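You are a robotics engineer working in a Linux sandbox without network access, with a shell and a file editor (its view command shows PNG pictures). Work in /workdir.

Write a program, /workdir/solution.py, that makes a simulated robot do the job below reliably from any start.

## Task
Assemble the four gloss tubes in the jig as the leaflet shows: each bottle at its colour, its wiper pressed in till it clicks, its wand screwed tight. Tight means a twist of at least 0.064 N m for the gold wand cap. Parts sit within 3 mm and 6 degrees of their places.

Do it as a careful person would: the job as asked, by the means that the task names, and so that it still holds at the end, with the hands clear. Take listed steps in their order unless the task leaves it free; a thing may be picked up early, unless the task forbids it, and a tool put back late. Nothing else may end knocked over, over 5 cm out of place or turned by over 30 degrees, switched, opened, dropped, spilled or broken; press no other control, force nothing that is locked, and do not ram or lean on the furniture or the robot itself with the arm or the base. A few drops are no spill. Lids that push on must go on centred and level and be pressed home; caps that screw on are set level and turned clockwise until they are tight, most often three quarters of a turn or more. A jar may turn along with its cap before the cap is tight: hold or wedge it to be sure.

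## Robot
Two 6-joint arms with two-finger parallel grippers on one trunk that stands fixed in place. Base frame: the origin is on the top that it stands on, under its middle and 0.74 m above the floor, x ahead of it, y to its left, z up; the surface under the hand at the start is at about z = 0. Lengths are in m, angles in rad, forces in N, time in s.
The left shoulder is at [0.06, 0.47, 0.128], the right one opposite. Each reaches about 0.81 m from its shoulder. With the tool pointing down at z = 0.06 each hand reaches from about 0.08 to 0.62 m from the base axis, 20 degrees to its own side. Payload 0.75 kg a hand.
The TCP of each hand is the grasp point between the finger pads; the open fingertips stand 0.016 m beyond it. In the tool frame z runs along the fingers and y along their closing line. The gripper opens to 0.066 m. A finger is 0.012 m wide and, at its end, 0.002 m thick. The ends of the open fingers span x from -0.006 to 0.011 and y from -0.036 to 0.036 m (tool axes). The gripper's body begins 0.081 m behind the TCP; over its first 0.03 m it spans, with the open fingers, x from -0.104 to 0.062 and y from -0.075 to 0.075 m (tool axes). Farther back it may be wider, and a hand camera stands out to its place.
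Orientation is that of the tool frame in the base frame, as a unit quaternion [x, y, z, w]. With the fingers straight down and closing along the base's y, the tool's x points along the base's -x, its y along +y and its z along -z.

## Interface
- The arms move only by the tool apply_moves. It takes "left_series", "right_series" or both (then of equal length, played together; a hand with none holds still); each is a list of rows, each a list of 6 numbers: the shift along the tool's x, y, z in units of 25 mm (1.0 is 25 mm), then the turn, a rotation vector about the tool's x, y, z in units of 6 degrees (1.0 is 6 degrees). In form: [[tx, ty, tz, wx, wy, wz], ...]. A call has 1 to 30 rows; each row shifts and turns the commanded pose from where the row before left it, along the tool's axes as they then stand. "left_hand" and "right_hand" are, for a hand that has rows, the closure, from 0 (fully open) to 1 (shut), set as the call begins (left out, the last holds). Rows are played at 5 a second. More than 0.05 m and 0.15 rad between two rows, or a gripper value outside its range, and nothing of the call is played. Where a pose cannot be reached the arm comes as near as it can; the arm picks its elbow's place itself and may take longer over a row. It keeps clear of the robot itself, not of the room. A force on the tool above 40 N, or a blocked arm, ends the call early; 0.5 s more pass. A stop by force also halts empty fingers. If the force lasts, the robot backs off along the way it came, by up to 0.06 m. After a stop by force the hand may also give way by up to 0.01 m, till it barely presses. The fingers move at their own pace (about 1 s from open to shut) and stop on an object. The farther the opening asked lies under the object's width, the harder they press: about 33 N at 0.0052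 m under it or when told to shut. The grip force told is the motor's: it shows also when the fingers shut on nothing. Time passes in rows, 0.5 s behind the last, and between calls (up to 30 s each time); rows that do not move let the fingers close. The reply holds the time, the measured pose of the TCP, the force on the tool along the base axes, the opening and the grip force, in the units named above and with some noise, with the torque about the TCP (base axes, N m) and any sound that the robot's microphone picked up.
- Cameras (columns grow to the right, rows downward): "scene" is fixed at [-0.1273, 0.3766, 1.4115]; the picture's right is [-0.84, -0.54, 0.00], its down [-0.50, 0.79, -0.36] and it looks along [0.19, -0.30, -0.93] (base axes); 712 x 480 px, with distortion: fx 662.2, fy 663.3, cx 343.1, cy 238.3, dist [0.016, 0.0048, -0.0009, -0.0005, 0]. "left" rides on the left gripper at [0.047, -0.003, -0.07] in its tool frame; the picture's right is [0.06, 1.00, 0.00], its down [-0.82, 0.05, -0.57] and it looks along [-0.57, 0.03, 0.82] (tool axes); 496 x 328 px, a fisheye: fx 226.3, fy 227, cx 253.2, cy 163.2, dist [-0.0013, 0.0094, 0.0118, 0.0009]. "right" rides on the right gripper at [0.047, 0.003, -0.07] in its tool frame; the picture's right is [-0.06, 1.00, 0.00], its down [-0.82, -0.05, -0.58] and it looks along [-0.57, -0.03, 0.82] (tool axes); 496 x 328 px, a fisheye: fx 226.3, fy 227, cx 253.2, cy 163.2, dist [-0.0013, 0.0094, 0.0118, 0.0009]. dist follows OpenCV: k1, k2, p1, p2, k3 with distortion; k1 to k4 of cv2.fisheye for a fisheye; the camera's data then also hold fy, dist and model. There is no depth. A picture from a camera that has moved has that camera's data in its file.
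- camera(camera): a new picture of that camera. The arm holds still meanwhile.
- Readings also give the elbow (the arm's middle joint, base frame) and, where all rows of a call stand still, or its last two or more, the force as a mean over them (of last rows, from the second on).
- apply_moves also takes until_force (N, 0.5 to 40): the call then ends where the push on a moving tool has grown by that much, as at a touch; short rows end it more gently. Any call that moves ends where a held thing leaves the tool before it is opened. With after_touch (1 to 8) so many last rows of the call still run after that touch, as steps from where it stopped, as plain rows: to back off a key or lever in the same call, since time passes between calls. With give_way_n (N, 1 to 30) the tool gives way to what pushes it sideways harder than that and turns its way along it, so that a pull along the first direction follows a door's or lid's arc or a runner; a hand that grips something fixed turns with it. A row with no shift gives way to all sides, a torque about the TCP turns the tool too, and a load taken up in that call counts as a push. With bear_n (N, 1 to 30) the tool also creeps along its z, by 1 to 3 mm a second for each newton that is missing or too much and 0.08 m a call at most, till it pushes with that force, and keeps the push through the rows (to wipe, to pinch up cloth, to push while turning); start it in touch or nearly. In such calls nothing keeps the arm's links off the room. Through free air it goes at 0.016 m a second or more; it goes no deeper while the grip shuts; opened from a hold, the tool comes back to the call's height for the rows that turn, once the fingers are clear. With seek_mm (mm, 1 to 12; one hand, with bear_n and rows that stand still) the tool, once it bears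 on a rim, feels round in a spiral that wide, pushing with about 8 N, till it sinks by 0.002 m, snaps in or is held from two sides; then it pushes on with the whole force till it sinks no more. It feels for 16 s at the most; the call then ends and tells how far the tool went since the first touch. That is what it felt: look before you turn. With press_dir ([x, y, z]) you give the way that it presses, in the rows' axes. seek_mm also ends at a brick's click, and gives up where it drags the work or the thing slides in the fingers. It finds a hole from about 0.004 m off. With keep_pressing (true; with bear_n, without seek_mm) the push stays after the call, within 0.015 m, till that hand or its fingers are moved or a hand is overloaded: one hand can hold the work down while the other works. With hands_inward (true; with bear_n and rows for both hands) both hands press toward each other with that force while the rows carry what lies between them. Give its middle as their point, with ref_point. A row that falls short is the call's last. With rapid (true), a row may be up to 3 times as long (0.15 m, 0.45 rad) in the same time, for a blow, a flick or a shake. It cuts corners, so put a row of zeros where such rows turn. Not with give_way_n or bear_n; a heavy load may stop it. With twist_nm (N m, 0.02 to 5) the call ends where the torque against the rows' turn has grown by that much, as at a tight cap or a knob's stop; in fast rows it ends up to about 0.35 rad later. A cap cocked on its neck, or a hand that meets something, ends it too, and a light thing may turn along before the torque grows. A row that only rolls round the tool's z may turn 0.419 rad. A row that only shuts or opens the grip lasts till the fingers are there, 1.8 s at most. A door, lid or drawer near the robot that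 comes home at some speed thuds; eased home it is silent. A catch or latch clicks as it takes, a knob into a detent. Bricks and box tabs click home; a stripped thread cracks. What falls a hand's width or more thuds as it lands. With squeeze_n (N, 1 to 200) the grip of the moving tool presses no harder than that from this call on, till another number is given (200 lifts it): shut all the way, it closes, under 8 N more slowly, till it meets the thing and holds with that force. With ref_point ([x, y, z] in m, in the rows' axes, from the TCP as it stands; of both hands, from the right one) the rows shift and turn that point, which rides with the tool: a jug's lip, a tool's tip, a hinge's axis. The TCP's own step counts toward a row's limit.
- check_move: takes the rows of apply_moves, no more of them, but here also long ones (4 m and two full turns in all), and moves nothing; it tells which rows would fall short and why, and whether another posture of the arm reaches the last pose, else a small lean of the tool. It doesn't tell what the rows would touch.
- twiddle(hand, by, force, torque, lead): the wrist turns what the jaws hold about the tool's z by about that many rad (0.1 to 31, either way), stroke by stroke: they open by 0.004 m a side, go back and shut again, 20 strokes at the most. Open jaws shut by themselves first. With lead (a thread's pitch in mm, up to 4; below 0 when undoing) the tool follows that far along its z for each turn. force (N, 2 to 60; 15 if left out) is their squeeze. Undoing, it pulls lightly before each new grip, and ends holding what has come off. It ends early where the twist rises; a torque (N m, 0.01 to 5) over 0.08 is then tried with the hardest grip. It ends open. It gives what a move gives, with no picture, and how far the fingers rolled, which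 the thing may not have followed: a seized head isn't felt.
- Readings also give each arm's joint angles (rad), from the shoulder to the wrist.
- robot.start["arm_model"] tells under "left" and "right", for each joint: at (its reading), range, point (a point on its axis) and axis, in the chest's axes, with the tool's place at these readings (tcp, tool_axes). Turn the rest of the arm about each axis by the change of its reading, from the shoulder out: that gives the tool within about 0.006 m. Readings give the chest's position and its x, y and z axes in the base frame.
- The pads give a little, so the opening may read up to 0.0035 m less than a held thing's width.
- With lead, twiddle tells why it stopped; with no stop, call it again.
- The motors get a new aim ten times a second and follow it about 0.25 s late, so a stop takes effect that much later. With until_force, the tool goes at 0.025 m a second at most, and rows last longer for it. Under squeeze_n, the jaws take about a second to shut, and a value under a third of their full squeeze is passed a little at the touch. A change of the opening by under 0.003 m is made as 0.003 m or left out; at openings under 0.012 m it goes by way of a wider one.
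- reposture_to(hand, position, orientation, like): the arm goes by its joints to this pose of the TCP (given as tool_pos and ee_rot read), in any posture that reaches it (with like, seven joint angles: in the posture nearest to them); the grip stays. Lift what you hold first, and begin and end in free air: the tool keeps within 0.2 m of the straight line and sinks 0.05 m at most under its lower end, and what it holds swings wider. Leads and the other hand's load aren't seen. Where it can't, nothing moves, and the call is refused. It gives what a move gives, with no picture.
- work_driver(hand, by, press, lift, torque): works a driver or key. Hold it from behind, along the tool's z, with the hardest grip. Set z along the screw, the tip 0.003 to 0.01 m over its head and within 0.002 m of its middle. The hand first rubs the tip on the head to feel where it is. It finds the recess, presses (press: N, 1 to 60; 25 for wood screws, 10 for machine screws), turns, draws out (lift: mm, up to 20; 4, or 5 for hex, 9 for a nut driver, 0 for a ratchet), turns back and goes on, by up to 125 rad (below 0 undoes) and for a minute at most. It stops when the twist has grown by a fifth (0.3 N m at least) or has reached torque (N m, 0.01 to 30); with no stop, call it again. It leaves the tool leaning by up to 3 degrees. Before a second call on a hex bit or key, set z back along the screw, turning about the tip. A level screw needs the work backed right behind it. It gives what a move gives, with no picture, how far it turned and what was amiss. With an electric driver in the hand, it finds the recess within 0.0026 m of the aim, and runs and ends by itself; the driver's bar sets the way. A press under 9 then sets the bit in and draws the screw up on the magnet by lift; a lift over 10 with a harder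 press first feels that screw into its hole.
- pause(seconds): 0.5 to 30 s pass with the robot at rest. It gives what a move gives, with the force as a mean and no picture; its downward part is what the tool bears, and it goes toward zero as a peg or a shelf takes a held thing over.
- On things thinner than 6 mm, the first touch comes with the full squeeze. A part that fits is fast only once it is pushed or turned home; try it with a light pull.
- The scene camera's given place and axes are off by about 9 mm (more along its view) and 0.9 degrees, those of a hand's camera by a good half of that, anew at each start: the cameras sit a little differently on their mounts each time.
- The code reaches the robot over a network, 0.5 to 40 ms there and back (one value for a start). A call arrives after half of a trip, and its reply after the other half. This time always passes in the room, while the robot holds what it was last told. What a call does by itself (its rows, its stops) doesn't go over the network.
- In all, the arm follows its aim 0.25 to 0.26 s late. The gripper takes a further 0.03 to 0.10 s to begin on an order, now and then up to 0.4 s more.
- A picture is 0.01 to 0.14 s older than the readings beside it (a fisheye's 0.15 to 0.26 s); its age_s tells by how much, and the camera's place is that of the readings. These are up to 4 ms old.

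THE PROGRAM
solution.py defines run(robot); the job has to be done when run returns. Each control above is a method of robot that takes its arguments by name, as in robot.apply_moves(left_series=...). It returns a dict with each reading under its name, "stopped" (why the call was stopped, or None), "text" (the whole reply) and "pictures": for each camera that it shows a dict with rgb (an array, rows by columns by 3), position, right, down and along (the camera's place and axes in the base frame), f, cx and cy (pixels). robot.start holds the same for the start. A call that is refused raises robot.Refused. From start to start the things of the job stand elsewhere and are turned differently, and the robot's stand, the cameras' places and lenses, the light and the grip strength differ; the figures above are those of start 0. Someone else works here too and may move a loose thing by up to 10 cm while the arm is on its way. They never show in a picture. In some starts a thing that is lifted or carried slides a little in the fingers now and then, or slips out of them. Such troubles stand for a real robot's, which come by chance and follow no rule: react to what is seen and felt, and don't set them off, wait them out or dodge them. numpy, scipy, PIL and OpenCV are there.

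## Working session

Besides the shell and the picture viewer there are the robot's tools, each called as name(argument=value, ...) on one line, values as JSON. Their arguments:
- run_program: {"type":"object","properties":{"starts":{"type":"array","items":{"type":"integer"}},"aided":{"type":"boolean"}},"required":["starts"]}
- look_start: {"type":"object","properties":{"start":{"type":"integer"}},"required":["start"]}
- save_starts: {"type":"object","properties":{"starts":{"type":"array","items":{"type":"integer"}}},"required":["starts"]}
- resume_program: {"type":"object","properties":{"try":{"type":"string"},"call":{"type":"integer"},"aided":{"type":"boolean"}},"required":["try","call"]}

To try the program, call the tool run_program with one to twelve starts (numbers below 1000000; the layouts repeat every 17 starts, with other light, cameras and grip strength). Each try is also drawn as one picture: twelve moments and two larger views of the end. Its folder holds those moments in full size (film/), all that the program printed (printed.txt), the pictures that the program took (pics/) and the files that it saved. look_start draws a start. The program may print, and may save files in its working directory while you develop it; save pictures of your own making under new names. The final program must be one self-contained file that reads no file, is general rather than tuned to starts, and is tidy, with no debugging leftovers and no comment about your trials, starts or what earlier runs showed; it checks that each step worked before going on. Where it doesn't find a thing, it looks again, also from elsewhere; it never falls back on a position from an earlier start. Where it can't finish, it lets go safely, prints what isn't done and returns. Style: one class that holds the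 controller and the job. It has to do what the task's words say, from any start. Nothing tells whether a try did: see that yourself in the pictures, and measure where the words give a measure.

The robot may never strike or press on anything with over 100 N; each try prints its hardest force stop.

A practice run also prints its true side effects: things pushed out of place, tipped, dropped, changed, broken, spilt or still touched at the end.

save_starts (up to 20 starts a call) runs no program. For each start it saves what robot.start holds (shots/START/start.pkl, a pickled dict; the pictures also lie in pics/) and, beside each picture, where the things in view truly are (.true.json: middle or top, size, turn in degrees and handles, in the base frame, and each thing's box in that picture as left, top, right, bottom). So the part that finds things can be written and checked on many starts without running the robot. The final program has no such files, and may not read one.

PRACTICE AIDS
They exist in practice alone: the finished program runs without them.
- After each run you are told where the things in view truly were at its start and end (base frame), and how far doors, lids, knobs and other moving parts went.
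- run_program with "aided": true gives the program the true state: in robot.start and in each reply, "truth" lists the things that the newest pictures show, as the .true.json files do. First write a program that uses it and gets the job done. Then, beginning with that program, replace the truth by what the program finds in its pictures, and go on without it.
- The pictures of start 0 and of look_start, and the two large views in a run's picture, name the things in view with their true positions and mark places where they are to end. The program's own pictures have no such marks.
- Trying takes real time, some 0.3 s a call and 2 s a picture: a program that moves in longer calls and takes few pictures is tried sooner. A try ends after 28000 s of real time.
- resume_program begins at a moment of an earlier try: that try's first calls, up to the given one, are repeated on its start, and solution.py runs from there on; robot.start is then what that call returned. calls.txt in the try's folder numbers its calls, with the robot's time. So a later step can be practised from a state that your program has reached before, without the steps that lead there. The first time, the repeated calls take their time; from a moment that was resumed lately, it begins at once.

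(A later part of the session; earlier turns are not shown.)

View /workdir/viz/s0.png

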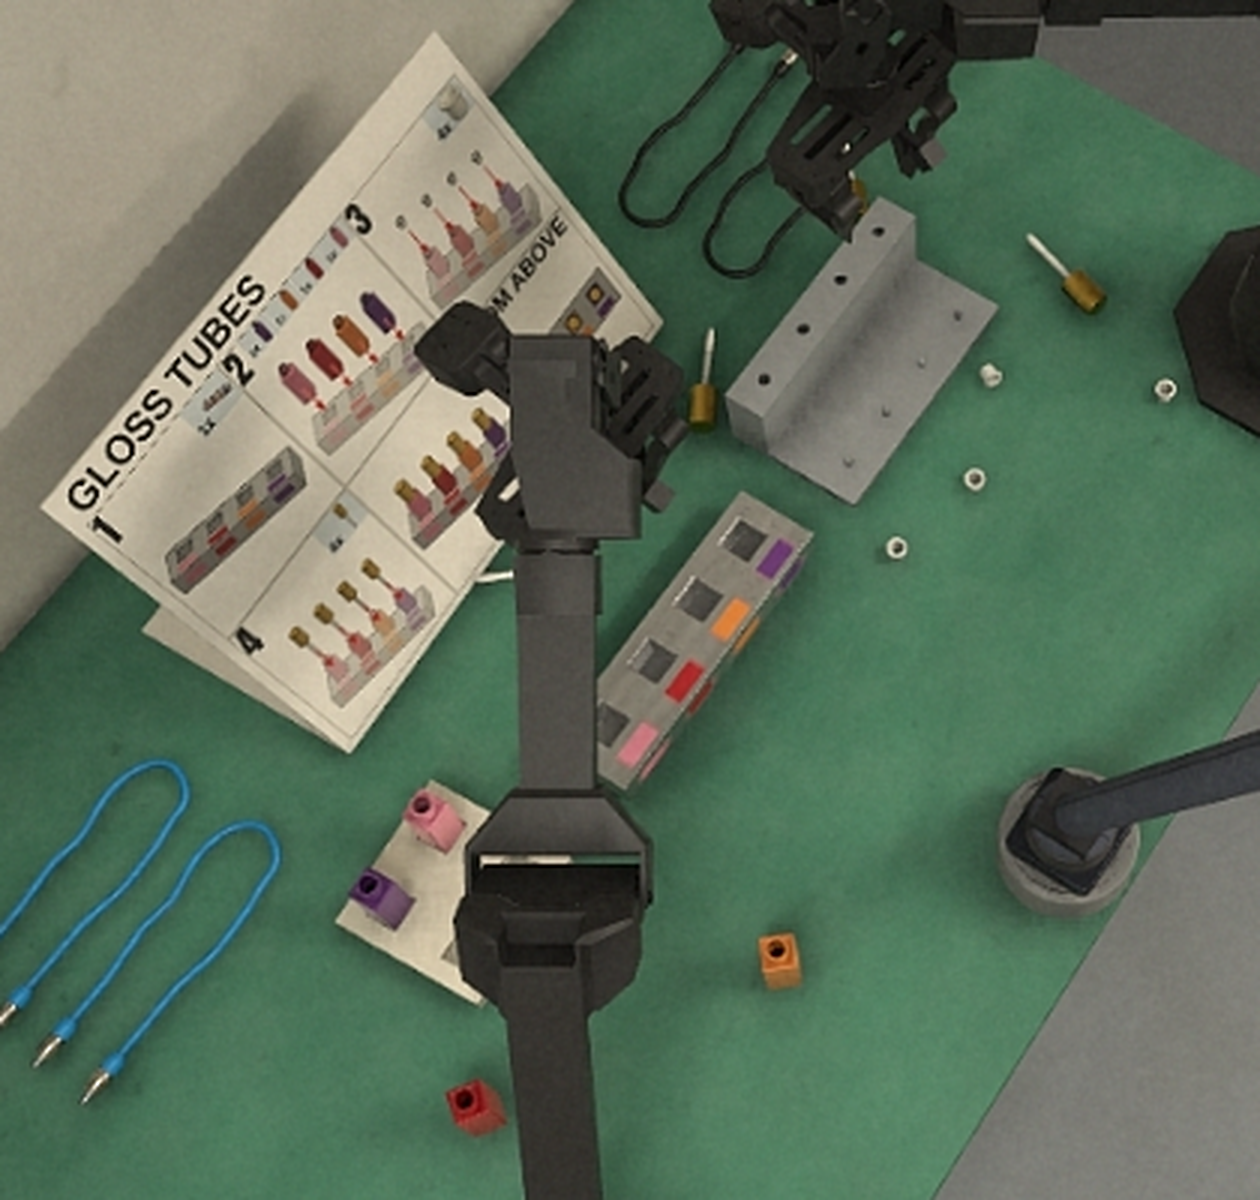

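View /workdir/viz/h0.png

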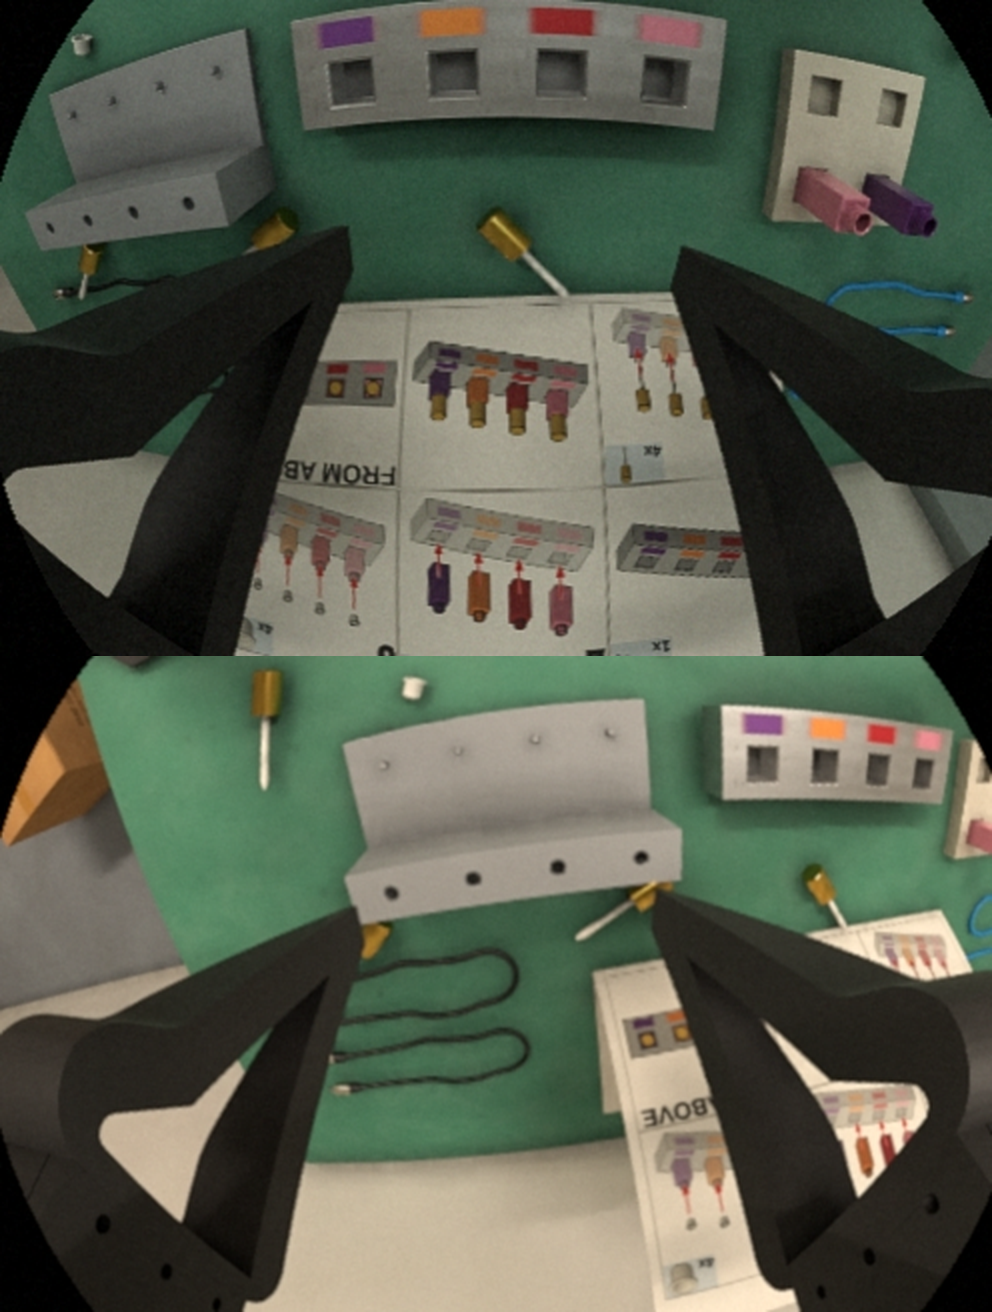

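View /workdir/viz/scenes0.png

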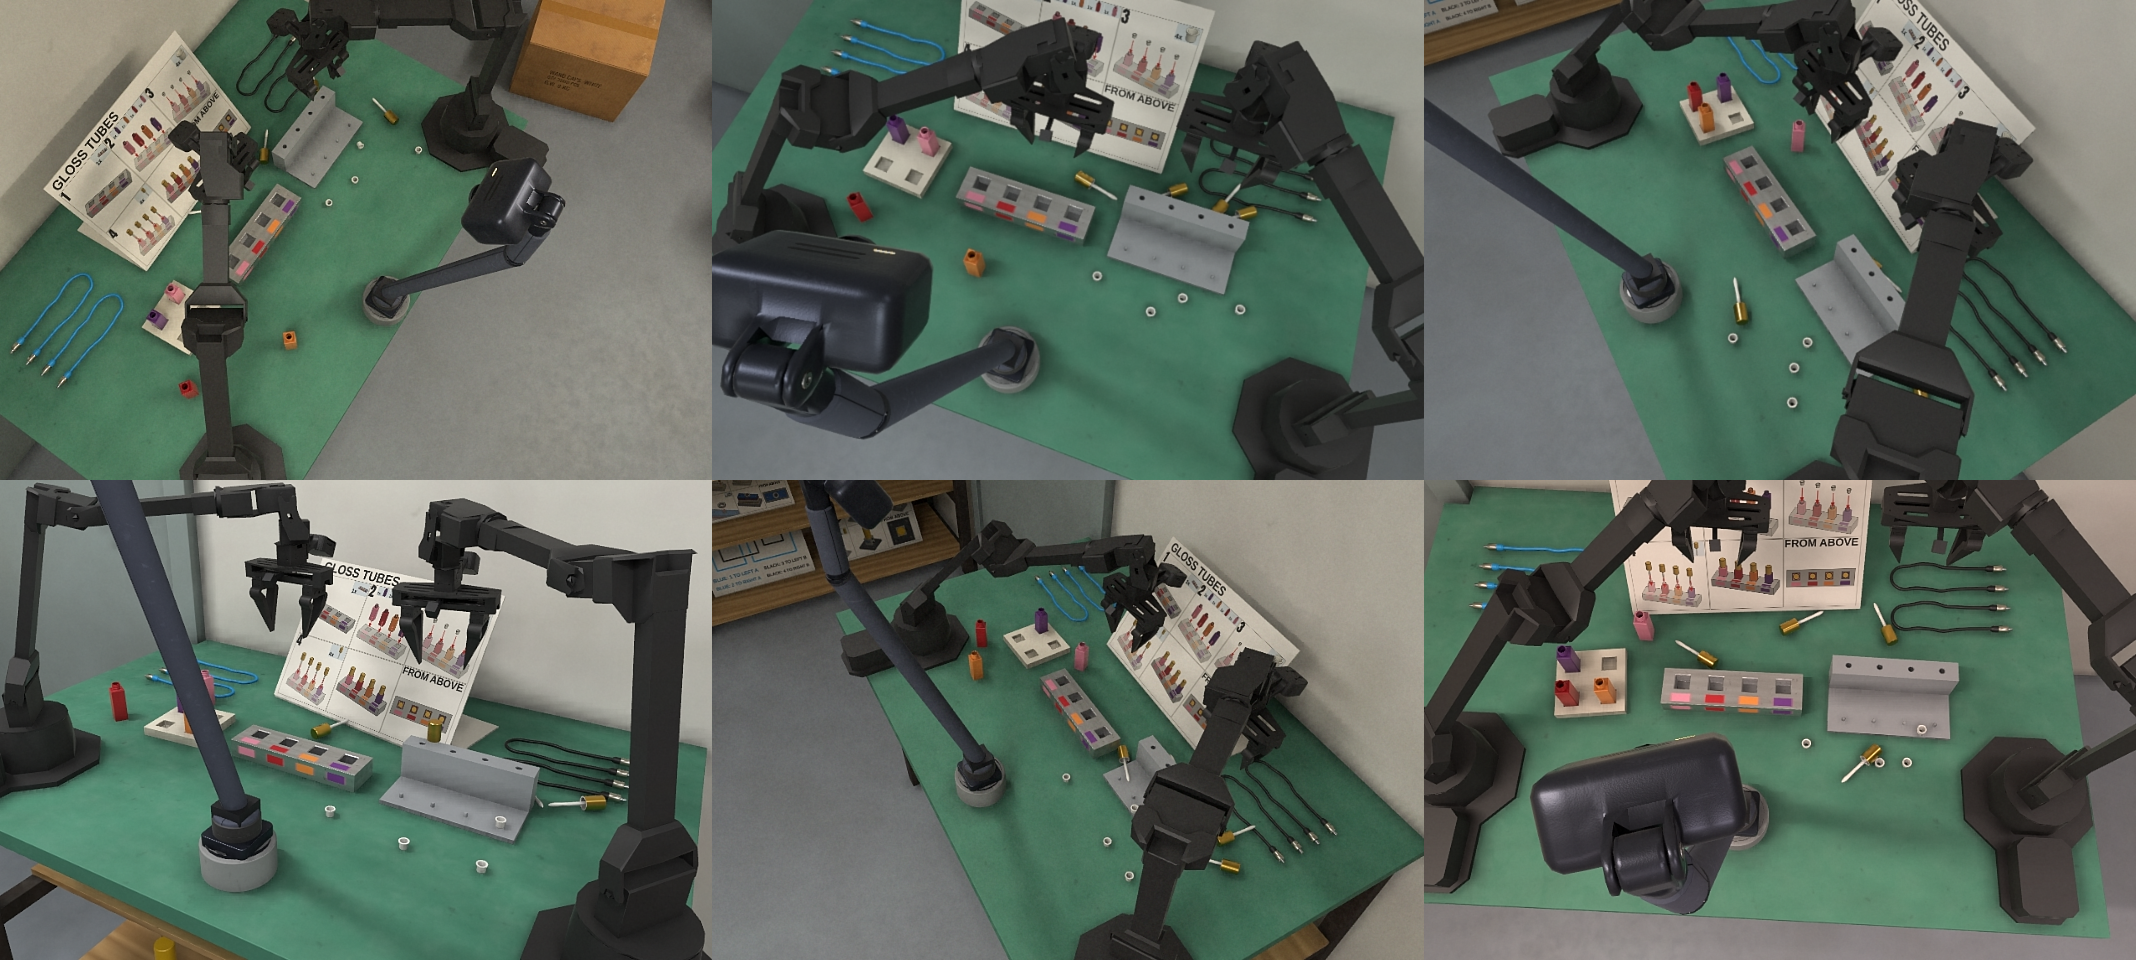

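View /workdir/viz/scenes1.png

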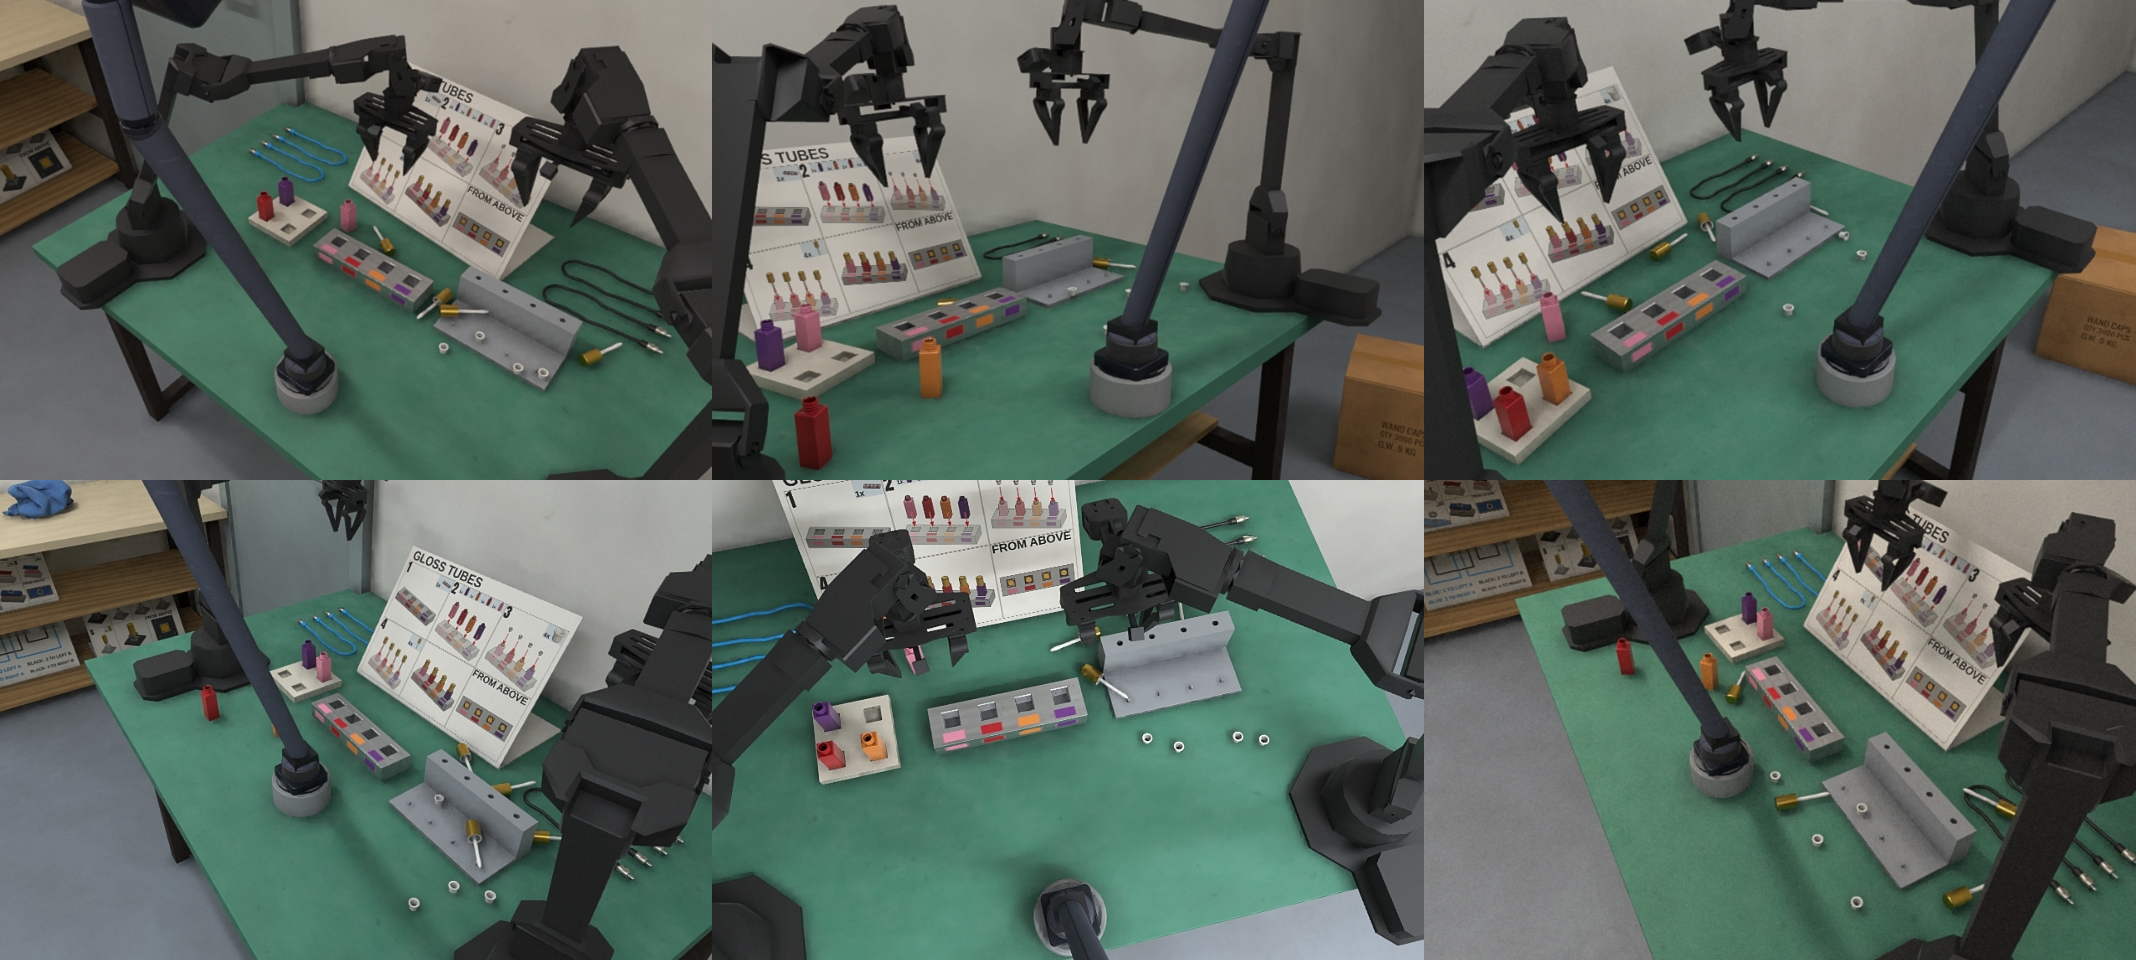

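View /workdir/viz/scenes2.png

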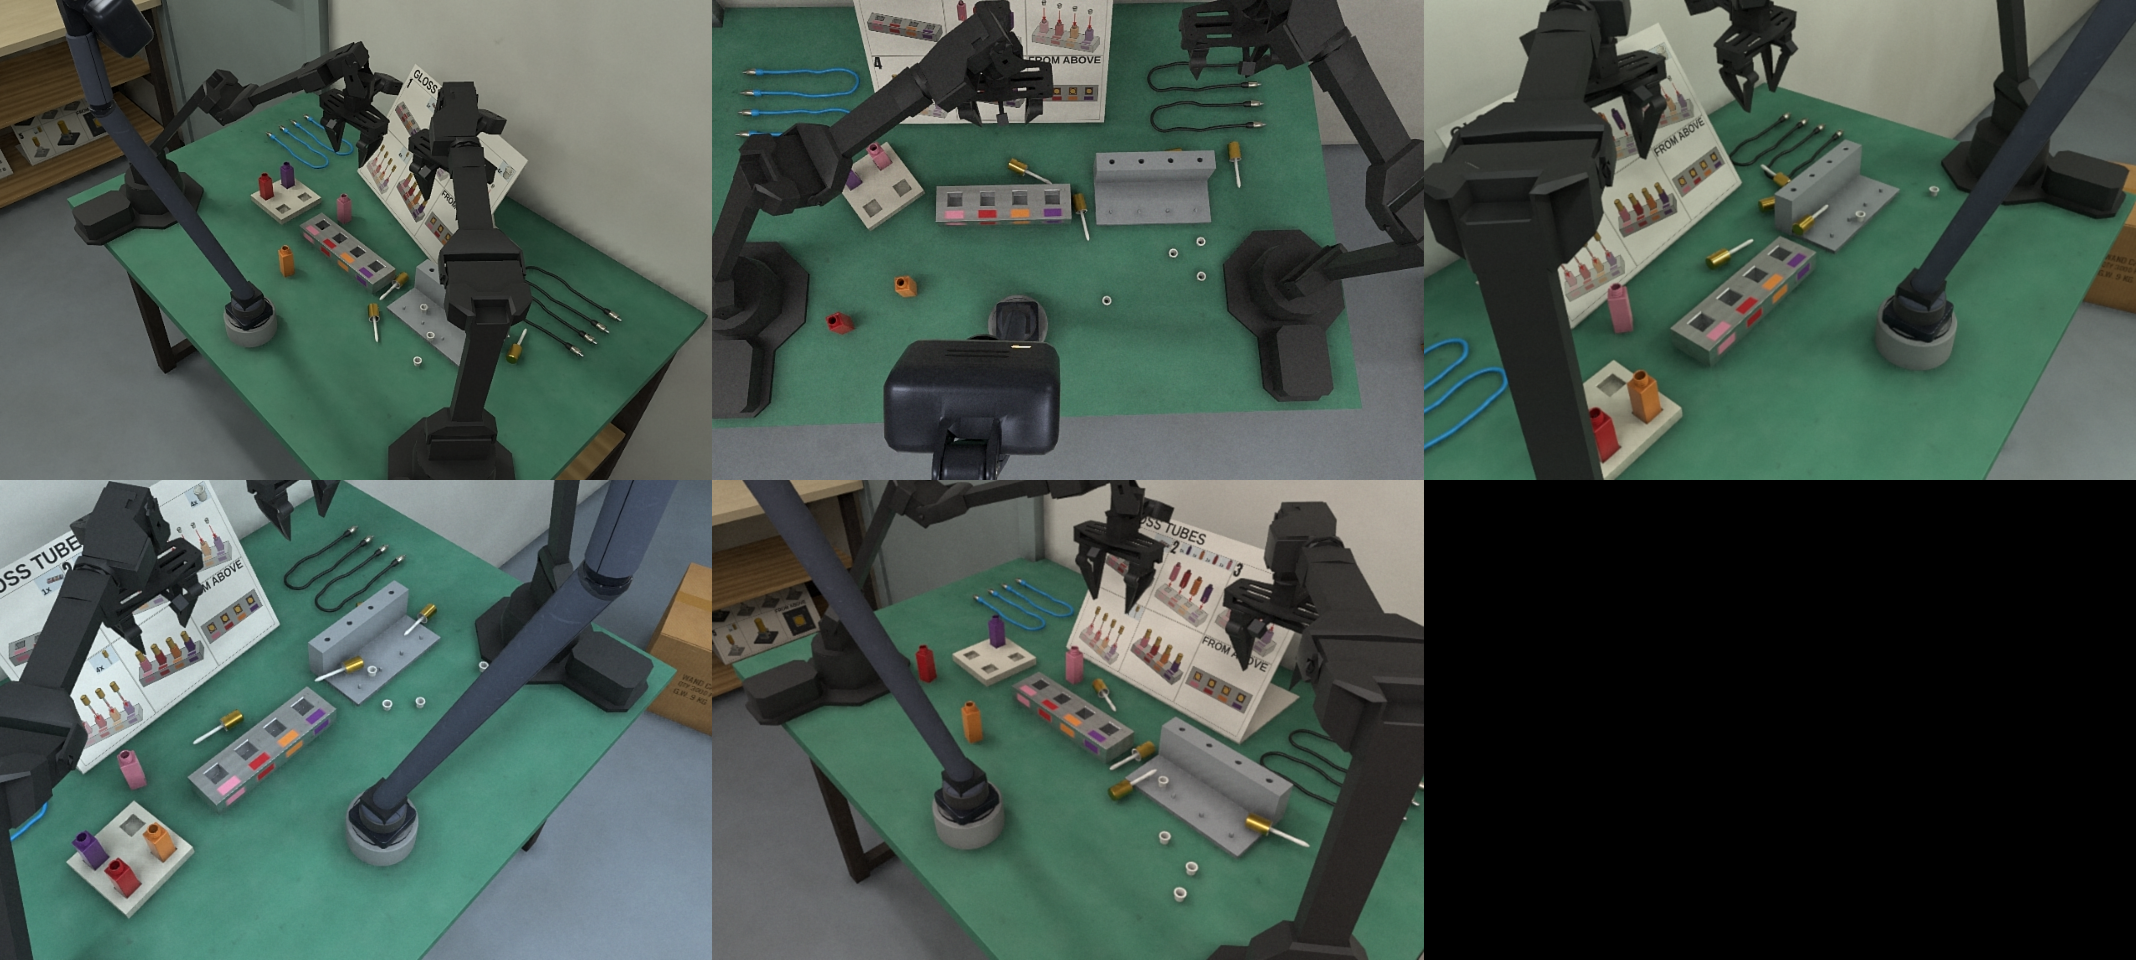

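```bash
cd /workdir; cat > truth.py <<'E'
import json,glob
def truth(s):
    seen={}
    for c in ['scene','left','right']:
        for t in json.load(open(f'/workdir/shots/{s}/pics/000_{c}.true.json'))['things']:
            seen[(t['name'],tuple(t['centre']))]=t
    return list(seen.values())
if __name__=='__main__':
    for s in range(17):
        print('---',s)
        T=truth(s)
        for key in ['jig','rack','tray','leaflet','bottle','wiper','wand cap']:
            l=[t for t in T if key in t['name']]
            if l: print('  ',key,' '.join(f"{t['name'][:2] if key=='bottle' else ''}({t['centre'][0]*1000:.0f},{t['centre'][1]*1000:.0f},{t['centre'][2]*1000:.0f} y{t.get('yaw',0):.0f} t{t.get('tilt',0)})" for t in l))
        print('  ',set(t['name'] for t in T if not any(k in t['name'] for k in ['jig','rack','tray','leaflet','bottle','wiper','wand cap'])))
E
python3 truth.py
```

```text
--- 0
   jig (318,23,17 y-90 t0)
   rack (338,-248,34 y-90 t0)
   leaflet (584,20,133 y-87 t0)
   bottle pi(382,236,43 y-86 t0) re(236,378,37 y-124 t0) or(121,184,37 y-49 t0) pu(378,300,43 y-86 t0)
   wiper (232,-130,6 y-175 t0) (213,-211,6 y19 t0) (130,-359,6 y173 t0) (254,-297,6 y-138 t80)
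   wand cap (453,38,11 y-47 t90) (254,-407,11 y-107 t90) (438,-170,11 y-150 t90) (448,-388,11 y-139 t90)
   {'black air hose'}
--- 1
   jig (268,73,17 y-90 t0)
   rack (288,-198,34 y-90 t0)
   leaflet (518,72,133 y-90 t0)
   bottle pi(319,282,43 y-95 t0) re(160,344,37 y138 t0) or(131,113,37 y90 t0) pu(324,346,43 y-95 t0)
   wiper (187,-89,6 y-141 t0) (158,-194,6 y-57 t0) (199,-238,6 y-110 t0) (212,-334,6 y-154 t0)
   wand cap (374,-282,11 y-143 t90) (350,-35,11 y-14 t90) (407,-265,11 y67 t90) (377,-154,10 y129 t88)
   {'black air hose'}
--- 2
   jig (268,73,17 y-90 t0)
   rack (288,-198,34 y-90 t0)
   leaflet (557,52,133 y-95 t0)
   bottle pi(393,169,37 y-35 t0) re(257,358,43 y-95 t0) or(251,295,43 y-95 t0) pu(321,353,43 y-95 t0)
   wiper (83,-139,6 y-16 t0) (146,-232,6 y-161 t0) (115,-279,6 y179 t0) (187,-205,6 y-102 t0)
   wand cap (307,-344,11 y157 t90) (370,-164,10 y-78 t88) (223,-359,10 y-174 t88) (124,-81,10 y71 t88)
   {'black air hose'}
--- 3
   jig (268,73,17 y-90 t0)
   rack (288,-198,34 y-90 t0)
   leaflet (534,49,133 y-102 t0)
   bottle pi(383,367,37 y-17 t0) re(248,468,37 y-122 t0) or(256,291,43 y-85 t0) pu(314,360,43 y-85 t0)
   wiper (164,-44,6 y-7 t0) (146,-172,6 y100 t0) (152,-281,6 y-119 t0) (253,-276,14 y-90 t0)
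   wand cap (404,89,12 y136 t91) (363,-292,12 y128 t91) (366,-360,11 y35 t90) (349,-131,56 y-136 t1)
   {'black air hose'}
--- 4
   jig (268,73,17 y-90 t0)
   rack (288,-198,34 y-90 t0)
   leaflet (539,32,133 y-92 t0)
   bottle pi(354,208,37 y33 t0) re(181,391,37 y62 t0) or(123,296,37 y-2 t0) pu(326,357,43 y-88 t0)
   wiper (160,-66,6 y81 t0) (237,-200,14 y-176 t0) (151,-314,6 y133 t0) (154,-234,6 y-95 t0)
   wand cap (283,-95,11 y157 t90) (307,-365,10 y144 t89) (371,-161,11 y-13 t90) (380,-336,11 y-95 t90)
   {'black air hose'}
--- 5
   jig (218,23,17 y-90 t0)
   rack (214,-248,34 y-91 t0)
   leaflet (482,17,133 y-85 t0)
   bottle pi(331,189,37 y-1 t0) re(192,301,43 y-83 t0) or(199,238,43 y-83 t0) pu(255,309,43 y-83 t0)
   wiper (133,-107,6 y71 t0) (105,-231,6 y-34 t0) (108,-276,6 y-105 t0) (165,-301,14 y-167 t0)
   wand cap (372,-242,11 y112 t90) (294,96,11 y-30 t90) (100,-198,11 y46 t90) (368,-93,11 y30 t90)
   {'black air hose'}
--- 6
   jig (268,73,17 y-90 t0)
   rack (288,-198,34 y-90 t0)
   leaflet (524,62,133 y-99 t0)
   bottle pi(349,194,37 y-95 t0) re(256,344,43 y-90 t0) or(122,272,37 y74 t0) pu(320,344,43 y-90 t0) bo(288,312,8 y-90 t0)
   wiper (199,-134,6 y152 t0) (253,-172,14 y-90 t0) (234,-253,14 y-32 t0) (250,-289,14 y85 t0)
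   wand cap (357,-347,10 y-25 t88) (268,-69,10 y171 t88) (355,110,11 y-30 t90) (284,-123,19 y37 t90)
   set()
--- 7
   jig (318,23,17 y-90 t0)
   rack (338,-248,34 y-90 t0)
   leaflet (573,47,133 y-89 t0)
   bottle pi(395,222,43 y-73 t0) re(156,335,37 y28 t0) or(186,165,37 y-43 t0) pu(377,283,43 y-73 t0) bo(355,243,8 y-73 t0)
   wiper (140,-130,6 y-100 t0) (281,-204,14 y-171 t0) (165,-381,6 y-64 t0) (215,-284,6 y53 t0)
   wand cap (421,-313,11 y146 t90) (330,-386,11 y-66 t90) (415,-349,11 y138 t90) (378,-40,11 y144 t90)
   set()
--- 8
   jig (268,73,17 y-90 t0)
   rack (288,-198,34 y-90 t0)
   leaflet (538,87,133 y-85 t0)
   bottle pi(372,205,37 y-28 t0) re(243,342,43 y-79 t0) or(255,279,43 y-79 t0) pu(306,354,43 y-79 t0) bo(281,316,8 y-79 t0)
   wiper (153,-50,6 y-153 t0) (124,-318,6 y58 t0) (154,-242,6 y-12 t0) (216,-276,6 y87 t80)
   wand cap (405,-131,11 y-120 t90) (319,-313,11 y89 t90) (379,115,10 y17 t88) (418,-53,10 y-82 t88)
   set()
--- 9
   jig (168,73,17 y-90 t0)
   bottle pi(220,280,43 y-90 t0) re(-38,302,37 y1 t0) or(53,178,37 y-14 t0) pu(220,344,43 y-90 t0)
   wiper (182,-149,14 y81 t0) (87,-291,6 y141 t0) (119,-333,6 y-160 t0) (19,-282,6 y-144 t0)
   wand cap (163,-257,19 y144 t90) (284,-312,11 y-129 t90) (294,-100,11 y-28 t90) (317,-194,11 y74 t90)
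   {'black hose plug', 'blue air hose'}
--- 10
   jig (318,23,17 y-90 t0)
   rack (338,-248,34 y-90 t0)
   leaflet (588,63,133 y-90 t0)
   bottle pi(445,148,37 y-85 t0) re(306,294,43 y-90 t0) or(306,230,43 y-90 t0) pu(370,294,43 y-90 t0) bo(338,262,8 y-90 t0)
   wiper (235,-181,6 y16 t0) (191,-357,6 y-24 t0) (210,-225,6 y-49 t0) (205,-320,6 y56 t0)
   wand cap (341,-142,11 y-33 t90) (445,-219,10 y177 t88) (463,-304,11 y79 t90) (427,-111,10 y100 t88)
   set()
--- 11
   jig (168,73,17 y-90 t0)
   rack (188,-198,34 y-90 t0)
   leaflet (431,89,133 y-85 t0)
   bottle pi(223,282,43 y-87 t0) re(-56,320,37 y-115 t0) or(69,208,37 y131 t0) pu(219,346,43 y-87 t0)
   wiper (70,-51,6 y44 t0) (153,-172,14 y-90 t0) (68,-185,6 y71 t0) (64,-294,6 y-155 t0)
   wand cap (111,175,10 y47 t88) (340,-247,11 y28 t90) (87,-110,10 y-12 t88) (214,-352,10 y-4 t88)
   {'black air hose'}
--- 12
   jig (268,23,17 y-90 t0)
   rack (288,-248,34 y-90 t0)
   leaflet (527,3,133 y-105 t0)
   bottle pi(347,118,37 y178 t0) re(256,294,43 y-90 t0) or(145,72,37 y76 t0) pu(320,294,43 y-90 t0) bo(288,262,8 y-90 t0)
   wiper (278,-201,14 y88 t0) (236,-258,14 y34 t0) (180,-279,6 y-133 t0) (264,-338,14 y77 t0)
   wand cap (274,-116,11 y99 t90) (356,-314,11 y-6 t90) (352,-379,10 y18 t88) (182,-161,10 y-128 t88)
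   set()
--- 13
   jig (218,23,17 y-90 t0)
   rack (238,-248,34 y-90 t0)
   leaflet (483,42,133 y-91 t0)
   bottle pi(308,246,43 y-54 t0) re(10,299,37 y-157 t0) or(70,191,37 y-175 t0) pu(271,298,43 y-54 t0) bo(264,253,8 y-54 t0)
   wiper (41,-155,6 y-134 t0) (123,-278,6 y-175 t0) (80,-325,6 y-18 t0) (143,-330,6 y175 t0)
   wand cap (308,-265,10 y99 t88) (281,-26,10 y-118 t88) (288,-409,11 y-88 t90) (193,-119,11 y101 t90)
   set()
--- 14
   jig (218,73,17 y-90 t0)
   rack (238,-198,34 y-90 t0)
   leaflet (496,55,133 y-85 t0)
   bottle pi(331,205,37 y47 t0) re(195,358,43 y-92 t0) or(193,294,43 y-92 t0) pu(259,356,43 y-92 t0) bo(226,325,8 y-92 t0)
   wiper (190,-184,14 y-54 t0) (130,-330,6 y-61 t0)
   wand cap (322,-155,10 y-117 t88) (381,-209,11 y-108 t90) (306,3,10 y-100 t88) (249,-134,18 y-90 t88)
   {'black air hose'}
--- 15
   jig (218,23,17 y-90 t0)
   rack (238,-248,34 y-90 t0)
   leaflet (494,37,133 y-87 t0)
   bottle pi(319,192,37 y-113 t0) re(183,297,43 y-83 t0) or(191,234,43 y-83 t0) pu(247,305,43 y-83 t0) bo(219,269,8 y-83 t0)
   wiper (146,-174,6 y-155 t0) (208,-205,14 y-134 t0) (111,-216,6 y-161 t0) (85,-349,6 y-102 t0)
   wand cap (304,50,10 y83 t88) (248,-164,18 y72 t88) (232,-352,11 y-129 t90) (311,-336,11 y150 t90)
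   set()
--- 16
   jig (268,73,17 y-90 t0)
   rack (288,-198,34 y-90 t0)
   leaflet (528,48,133 y-89 t0)
   bottle pi(364,163,37 y87 t0) re(159,359,37 y19 t0) or(119,154,37 y-103 t0) pu(322,348,43 y-93 t0)
   wiper (260,-145,14 y-109 t0) (123,-289,6 y-116 t0) (182,-215,6 y-85 t0) (167,-274,6 y77 t0)
   wand cap (228,-115,15 y169 t95) (270,-70,10 y173 t88) (360,74,10 y-113 t88) (297,-320,19 y-167 t90)
   {'black air hose'}
```

```bash
cd /workdir; cat > solution.py <<'E'
import numpy as np, pickle, time, os, sys
from scipy.spatial.transform import Rotation as Rot
def run(robot):
    print(os.getcwd(), sys.version, [m for m in dir(robot) if not m.startswith('_')])
    log=[]
    def call(name,**kw):
        t=time.time()
        r=getattr(robot,name)(**kw)
        log.append((name,kw,r))
        print('==',name,{k:(v if 'series' not in k else len(v)) for k,v in kw.items()},'wall %.2f'%(time.time()-t),'pics',list(r.get('pictures',{}) or {}), 'keys', len(r))
        print(r['text'] if len(log)<4 or name not in('apply_moves','camera') else {k:r.get(k) for k in ['t','right_tool_pos','right_ee_rot','right_ft_force','right_grip_width','stopped']})
        return r
    z=[0]*6
    call('apply_moves',right_series=[z]*2)
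    call('camera',camera='right')
    call('apply_moves',right_series=[[0,0,1,0,0,0]]*2)
    call('apply_moves',right_series=[z]*2)
    call('apply_moves',right_series=[z]*5)
    call('pause',seconds=2)
    for i in range(6): call('apply_moves',right_series=[[0.04,0,0,0,0,0]])
    for i in range(6): call('apply_moves',right_series=[[-0.04,0,0,0,0,0]])
    for i in range(6): call('apply_moves',right_series=[[0,0.04,0,0,0,0]])
    for i in range(6): call('apply_moves',right_series=[[0,-0.04,0,0,0,0]])
    for i in range(6): call('apply_moves',right_series=[[0,0,0.04,0,0,0]])
    for i in range(6): call('apply_moves',right_series=[[0,0,-0.04,0,0,0]])
    call('check_move',right_series=[[0,0,-20,0,0,0]])
    for c in (0.25,0.5,0.75,1.0):
        call('apply_moves',right_series=[z]*5,right_hand=c)
        call('camera',camera='right')
    call('camera',camera='scene')
    pickle.dump(log,open('log.pkl','wb'))
E
```

```text
(no output)
```

run_program(starts=[3], aided=true)

```text
start 3: the program ran to its end; ended at 41 s after 52 calls; force stops 0; side effects: none; picture: runs/002_start3/film.png
truly, at the start (base frame, m): capping jig middle [0.268, 0.073, 0.017], turned -90.0 degrees; pink gloss bottle middle [0.383, 0.367, 0.037], turned -17.0 degrees; red gloss bottle middle [0.248, 0.468, 0.037], turned -122.0 degrees; orange gloss bottle middle [0.256, 0.291, 0.043], turned -85.0 degrees; purple gloss bottle middle [0.314, 0.36, 0.043], turned -85.0 degrees; neck wiper middle [0.164, -0.044, 0.006], turned -7.0 degrees; gold wand cap middle [0.404, 0.089, 0.012], turned 136.0 degrees; neck wiper middle [0.146, -0.172, 0.006], turned 100.0 degrees; gold wand cap middle [0.363, -0.292, 0.012], turned 128.0 degrees; neck wiper middle [0.152,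 -0.281, 0.006], turned -119.0 degrees; gold wand cap middle [0.366, -0.36, 0.011], turned 35.0 degrees; neck wiper middle [0.253, -0.276, 0.014], turned -90.0 degrees; gold wand cap middle [0.349, -0.131, 0.056], turned -136.0 degrees; wand rack middle [0.288, -0.198, 0.034], turned -90.0 degrees; gloss tube leaflet middle [0.534, 0.049, 0.133], turned -102.0 degrees; black air hose middle [0.443, -0.295, 0.004]
truly, at the end (base frame, m): capping jig middle [0.268, 0.073, 0.017], turned -90.0 degrees; pink gloss bottle middle [0.383, 0.367, 0.037], turned -17.0 degrees; red gloss bottle middle [0.248, 0.468, 0.037], turned -122.0 degrees; orange gloss bottle middle [0.256, 0.291, 0.043], turned -85.0 degrees; purple gloss bottle middle [0.314, 0.36, 0.043], turned -85.0 degrees; neck wiper middle [0.164, -0.044, 0.006], turned -7.0 degrees; gold wand cap middle [0.404, 0.089, 0.012], turned 136.0 degrees; neck wiper middle [0.146, -0.172, 0.006], turned 100.0 degrees; gold wand cap middle [0.363, -0.292, 0.012], turned 128.0 degrees; neck wiper middle [0.152, -0.281, 0.006], turned -119.0 degrees; gold wand cap middle [0.366, -0.36, 0.011], turned 35.0 degrees; neck wiper middle [0.253, -0.276, 0.014], turned -90.0 degrees; gold wand cap middle [0.349, -0.131, 0.056], turned -136.0 degrees; wand rack middle [0.288, -0.198, 0.034], turned -90.0 degrees; black air hose middle [0.443, -0.295, 0.004]; gloss tube leaflet middle [0.534, 0.049, 0.133], turned -102.0 degrees
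], 'right_grip_width': 0.0659, 'stopped': None}
== apply_moves {'right_series': 1} wall 0.80 pics [] keys 24
{'t': 33.4, 'right_tool_pos': [0.3216, -0.1452, 0.1691], 'right_ee_rot': [0.0, 1.0, -0.008, -0.008], 'right_ft_force': [-1.8, -2.7, -2.8], 'right_grip_width': 0.0659, 'stopped': None}
== check_move {'right_series': 1} wall 0.21 pics [] keys 5
right hand would fall short: row 1 (row 1: joint 5 at its end (1 is at the shoulder); short by 0.322 m and 0.0 rad; no clear posture reaches the last pose from here)
== apply_moves {'right_series': 5, 'right_hand': 0.25} wall 0.93 pics [] keys 26
{'t': 35.1, 'right_tool_pos': [0.3218, -0.1447, 0.1704], 'right_ee_rot': [0.0, 1.0, -0.007, -0.007], 'right_ft_force': [-2.2, -3.3, -2.1], 'right_grip_width': 0.05, 'stopped': None}
== camera {'camera': 'right'} wall 0.71 pics ['right'] keys 5
{'t': None, 'right_tool_pos': None, 'right_ee_rot': None, 'right_ft_force': None, 'right_grip_width': None, 'stopped': None}
== apply_moves {'right_series': 5, 'right_hand': 0.5} wall 1.30 pics [] keys 26
{'t': 36.9, 'right_tool_pos': [0.3219, -0.1445, 0.1708], 'right_ee_rot': [0.0, 1.0, -0.007, -0.007], 'right_ft_force': [-2.1, -2.9, -1.5], 'right_grip_width': 0.0331, 'stopped': None}
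== camera {'camera': 'right'} wall 0.73 pics ['right'] keys 5
{'t': None, 'right_tool_pos': None, 'right_ee_rot': None, 'right_ft_force': None, 'right_grip_width': None, 'stopped': None}
== apply_moves {'right_series': 5, 'right_hand': 0.75} wall 1.06 pics [] keys 26
{'t': 38.7, 'right_tool_pos': [0.3219, -0.1444, 0.1709], 'right_ee_rot': [0.0, 1.0, -0.007, -0.007], 'right_ft_force': [0.9, 1.0, 0.5], 'right_grip_width': 0.0169, 'stopped': None}
== camera {'camera': 'right'} wall 0.85 pics ['right'] keys 5
{'t': None, 'right_tool_pos': None, 'right_ee_rot': None, 'right_ft_force': None, 'right_grip_width': None, 'stopped': None}
== apply_moves {'right_series': 5, 'right_hand': 1.0} wall 0.82 pics [] keys 26
{'t': 40.5, 'right_tool_pos': [0.3219, -0.1445, 0.1709], 'right_ee_rot': [0.0, 1.0, -0.007, -0.007], 'right_ft_force': [1.3, 1.4, 0.3], 'right_grip_width': 0.0, 'stopped': None}
== camera {'camera': 'right'} wall 0.67 pics ['right'] keys 5
{'t': None, 'right_tool_pos': None, 'right_ee_rot': None, 'right_ft_force': None, 'right_grip_width': None, 'stopped': None}
== camera {'camera': 'scene'} wall 0.72 pics ['scene'] keys 5
{'t': None, 'right_tool_pos': None, 'right_ee_rot': None, 'right_ft_force': None, 'right_grip_width': None, 'stopped': None}
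```

```bash
cd /workdir; ls
```

```text
pics
runs
shots
solution.py
start0
truth.py
viz
```

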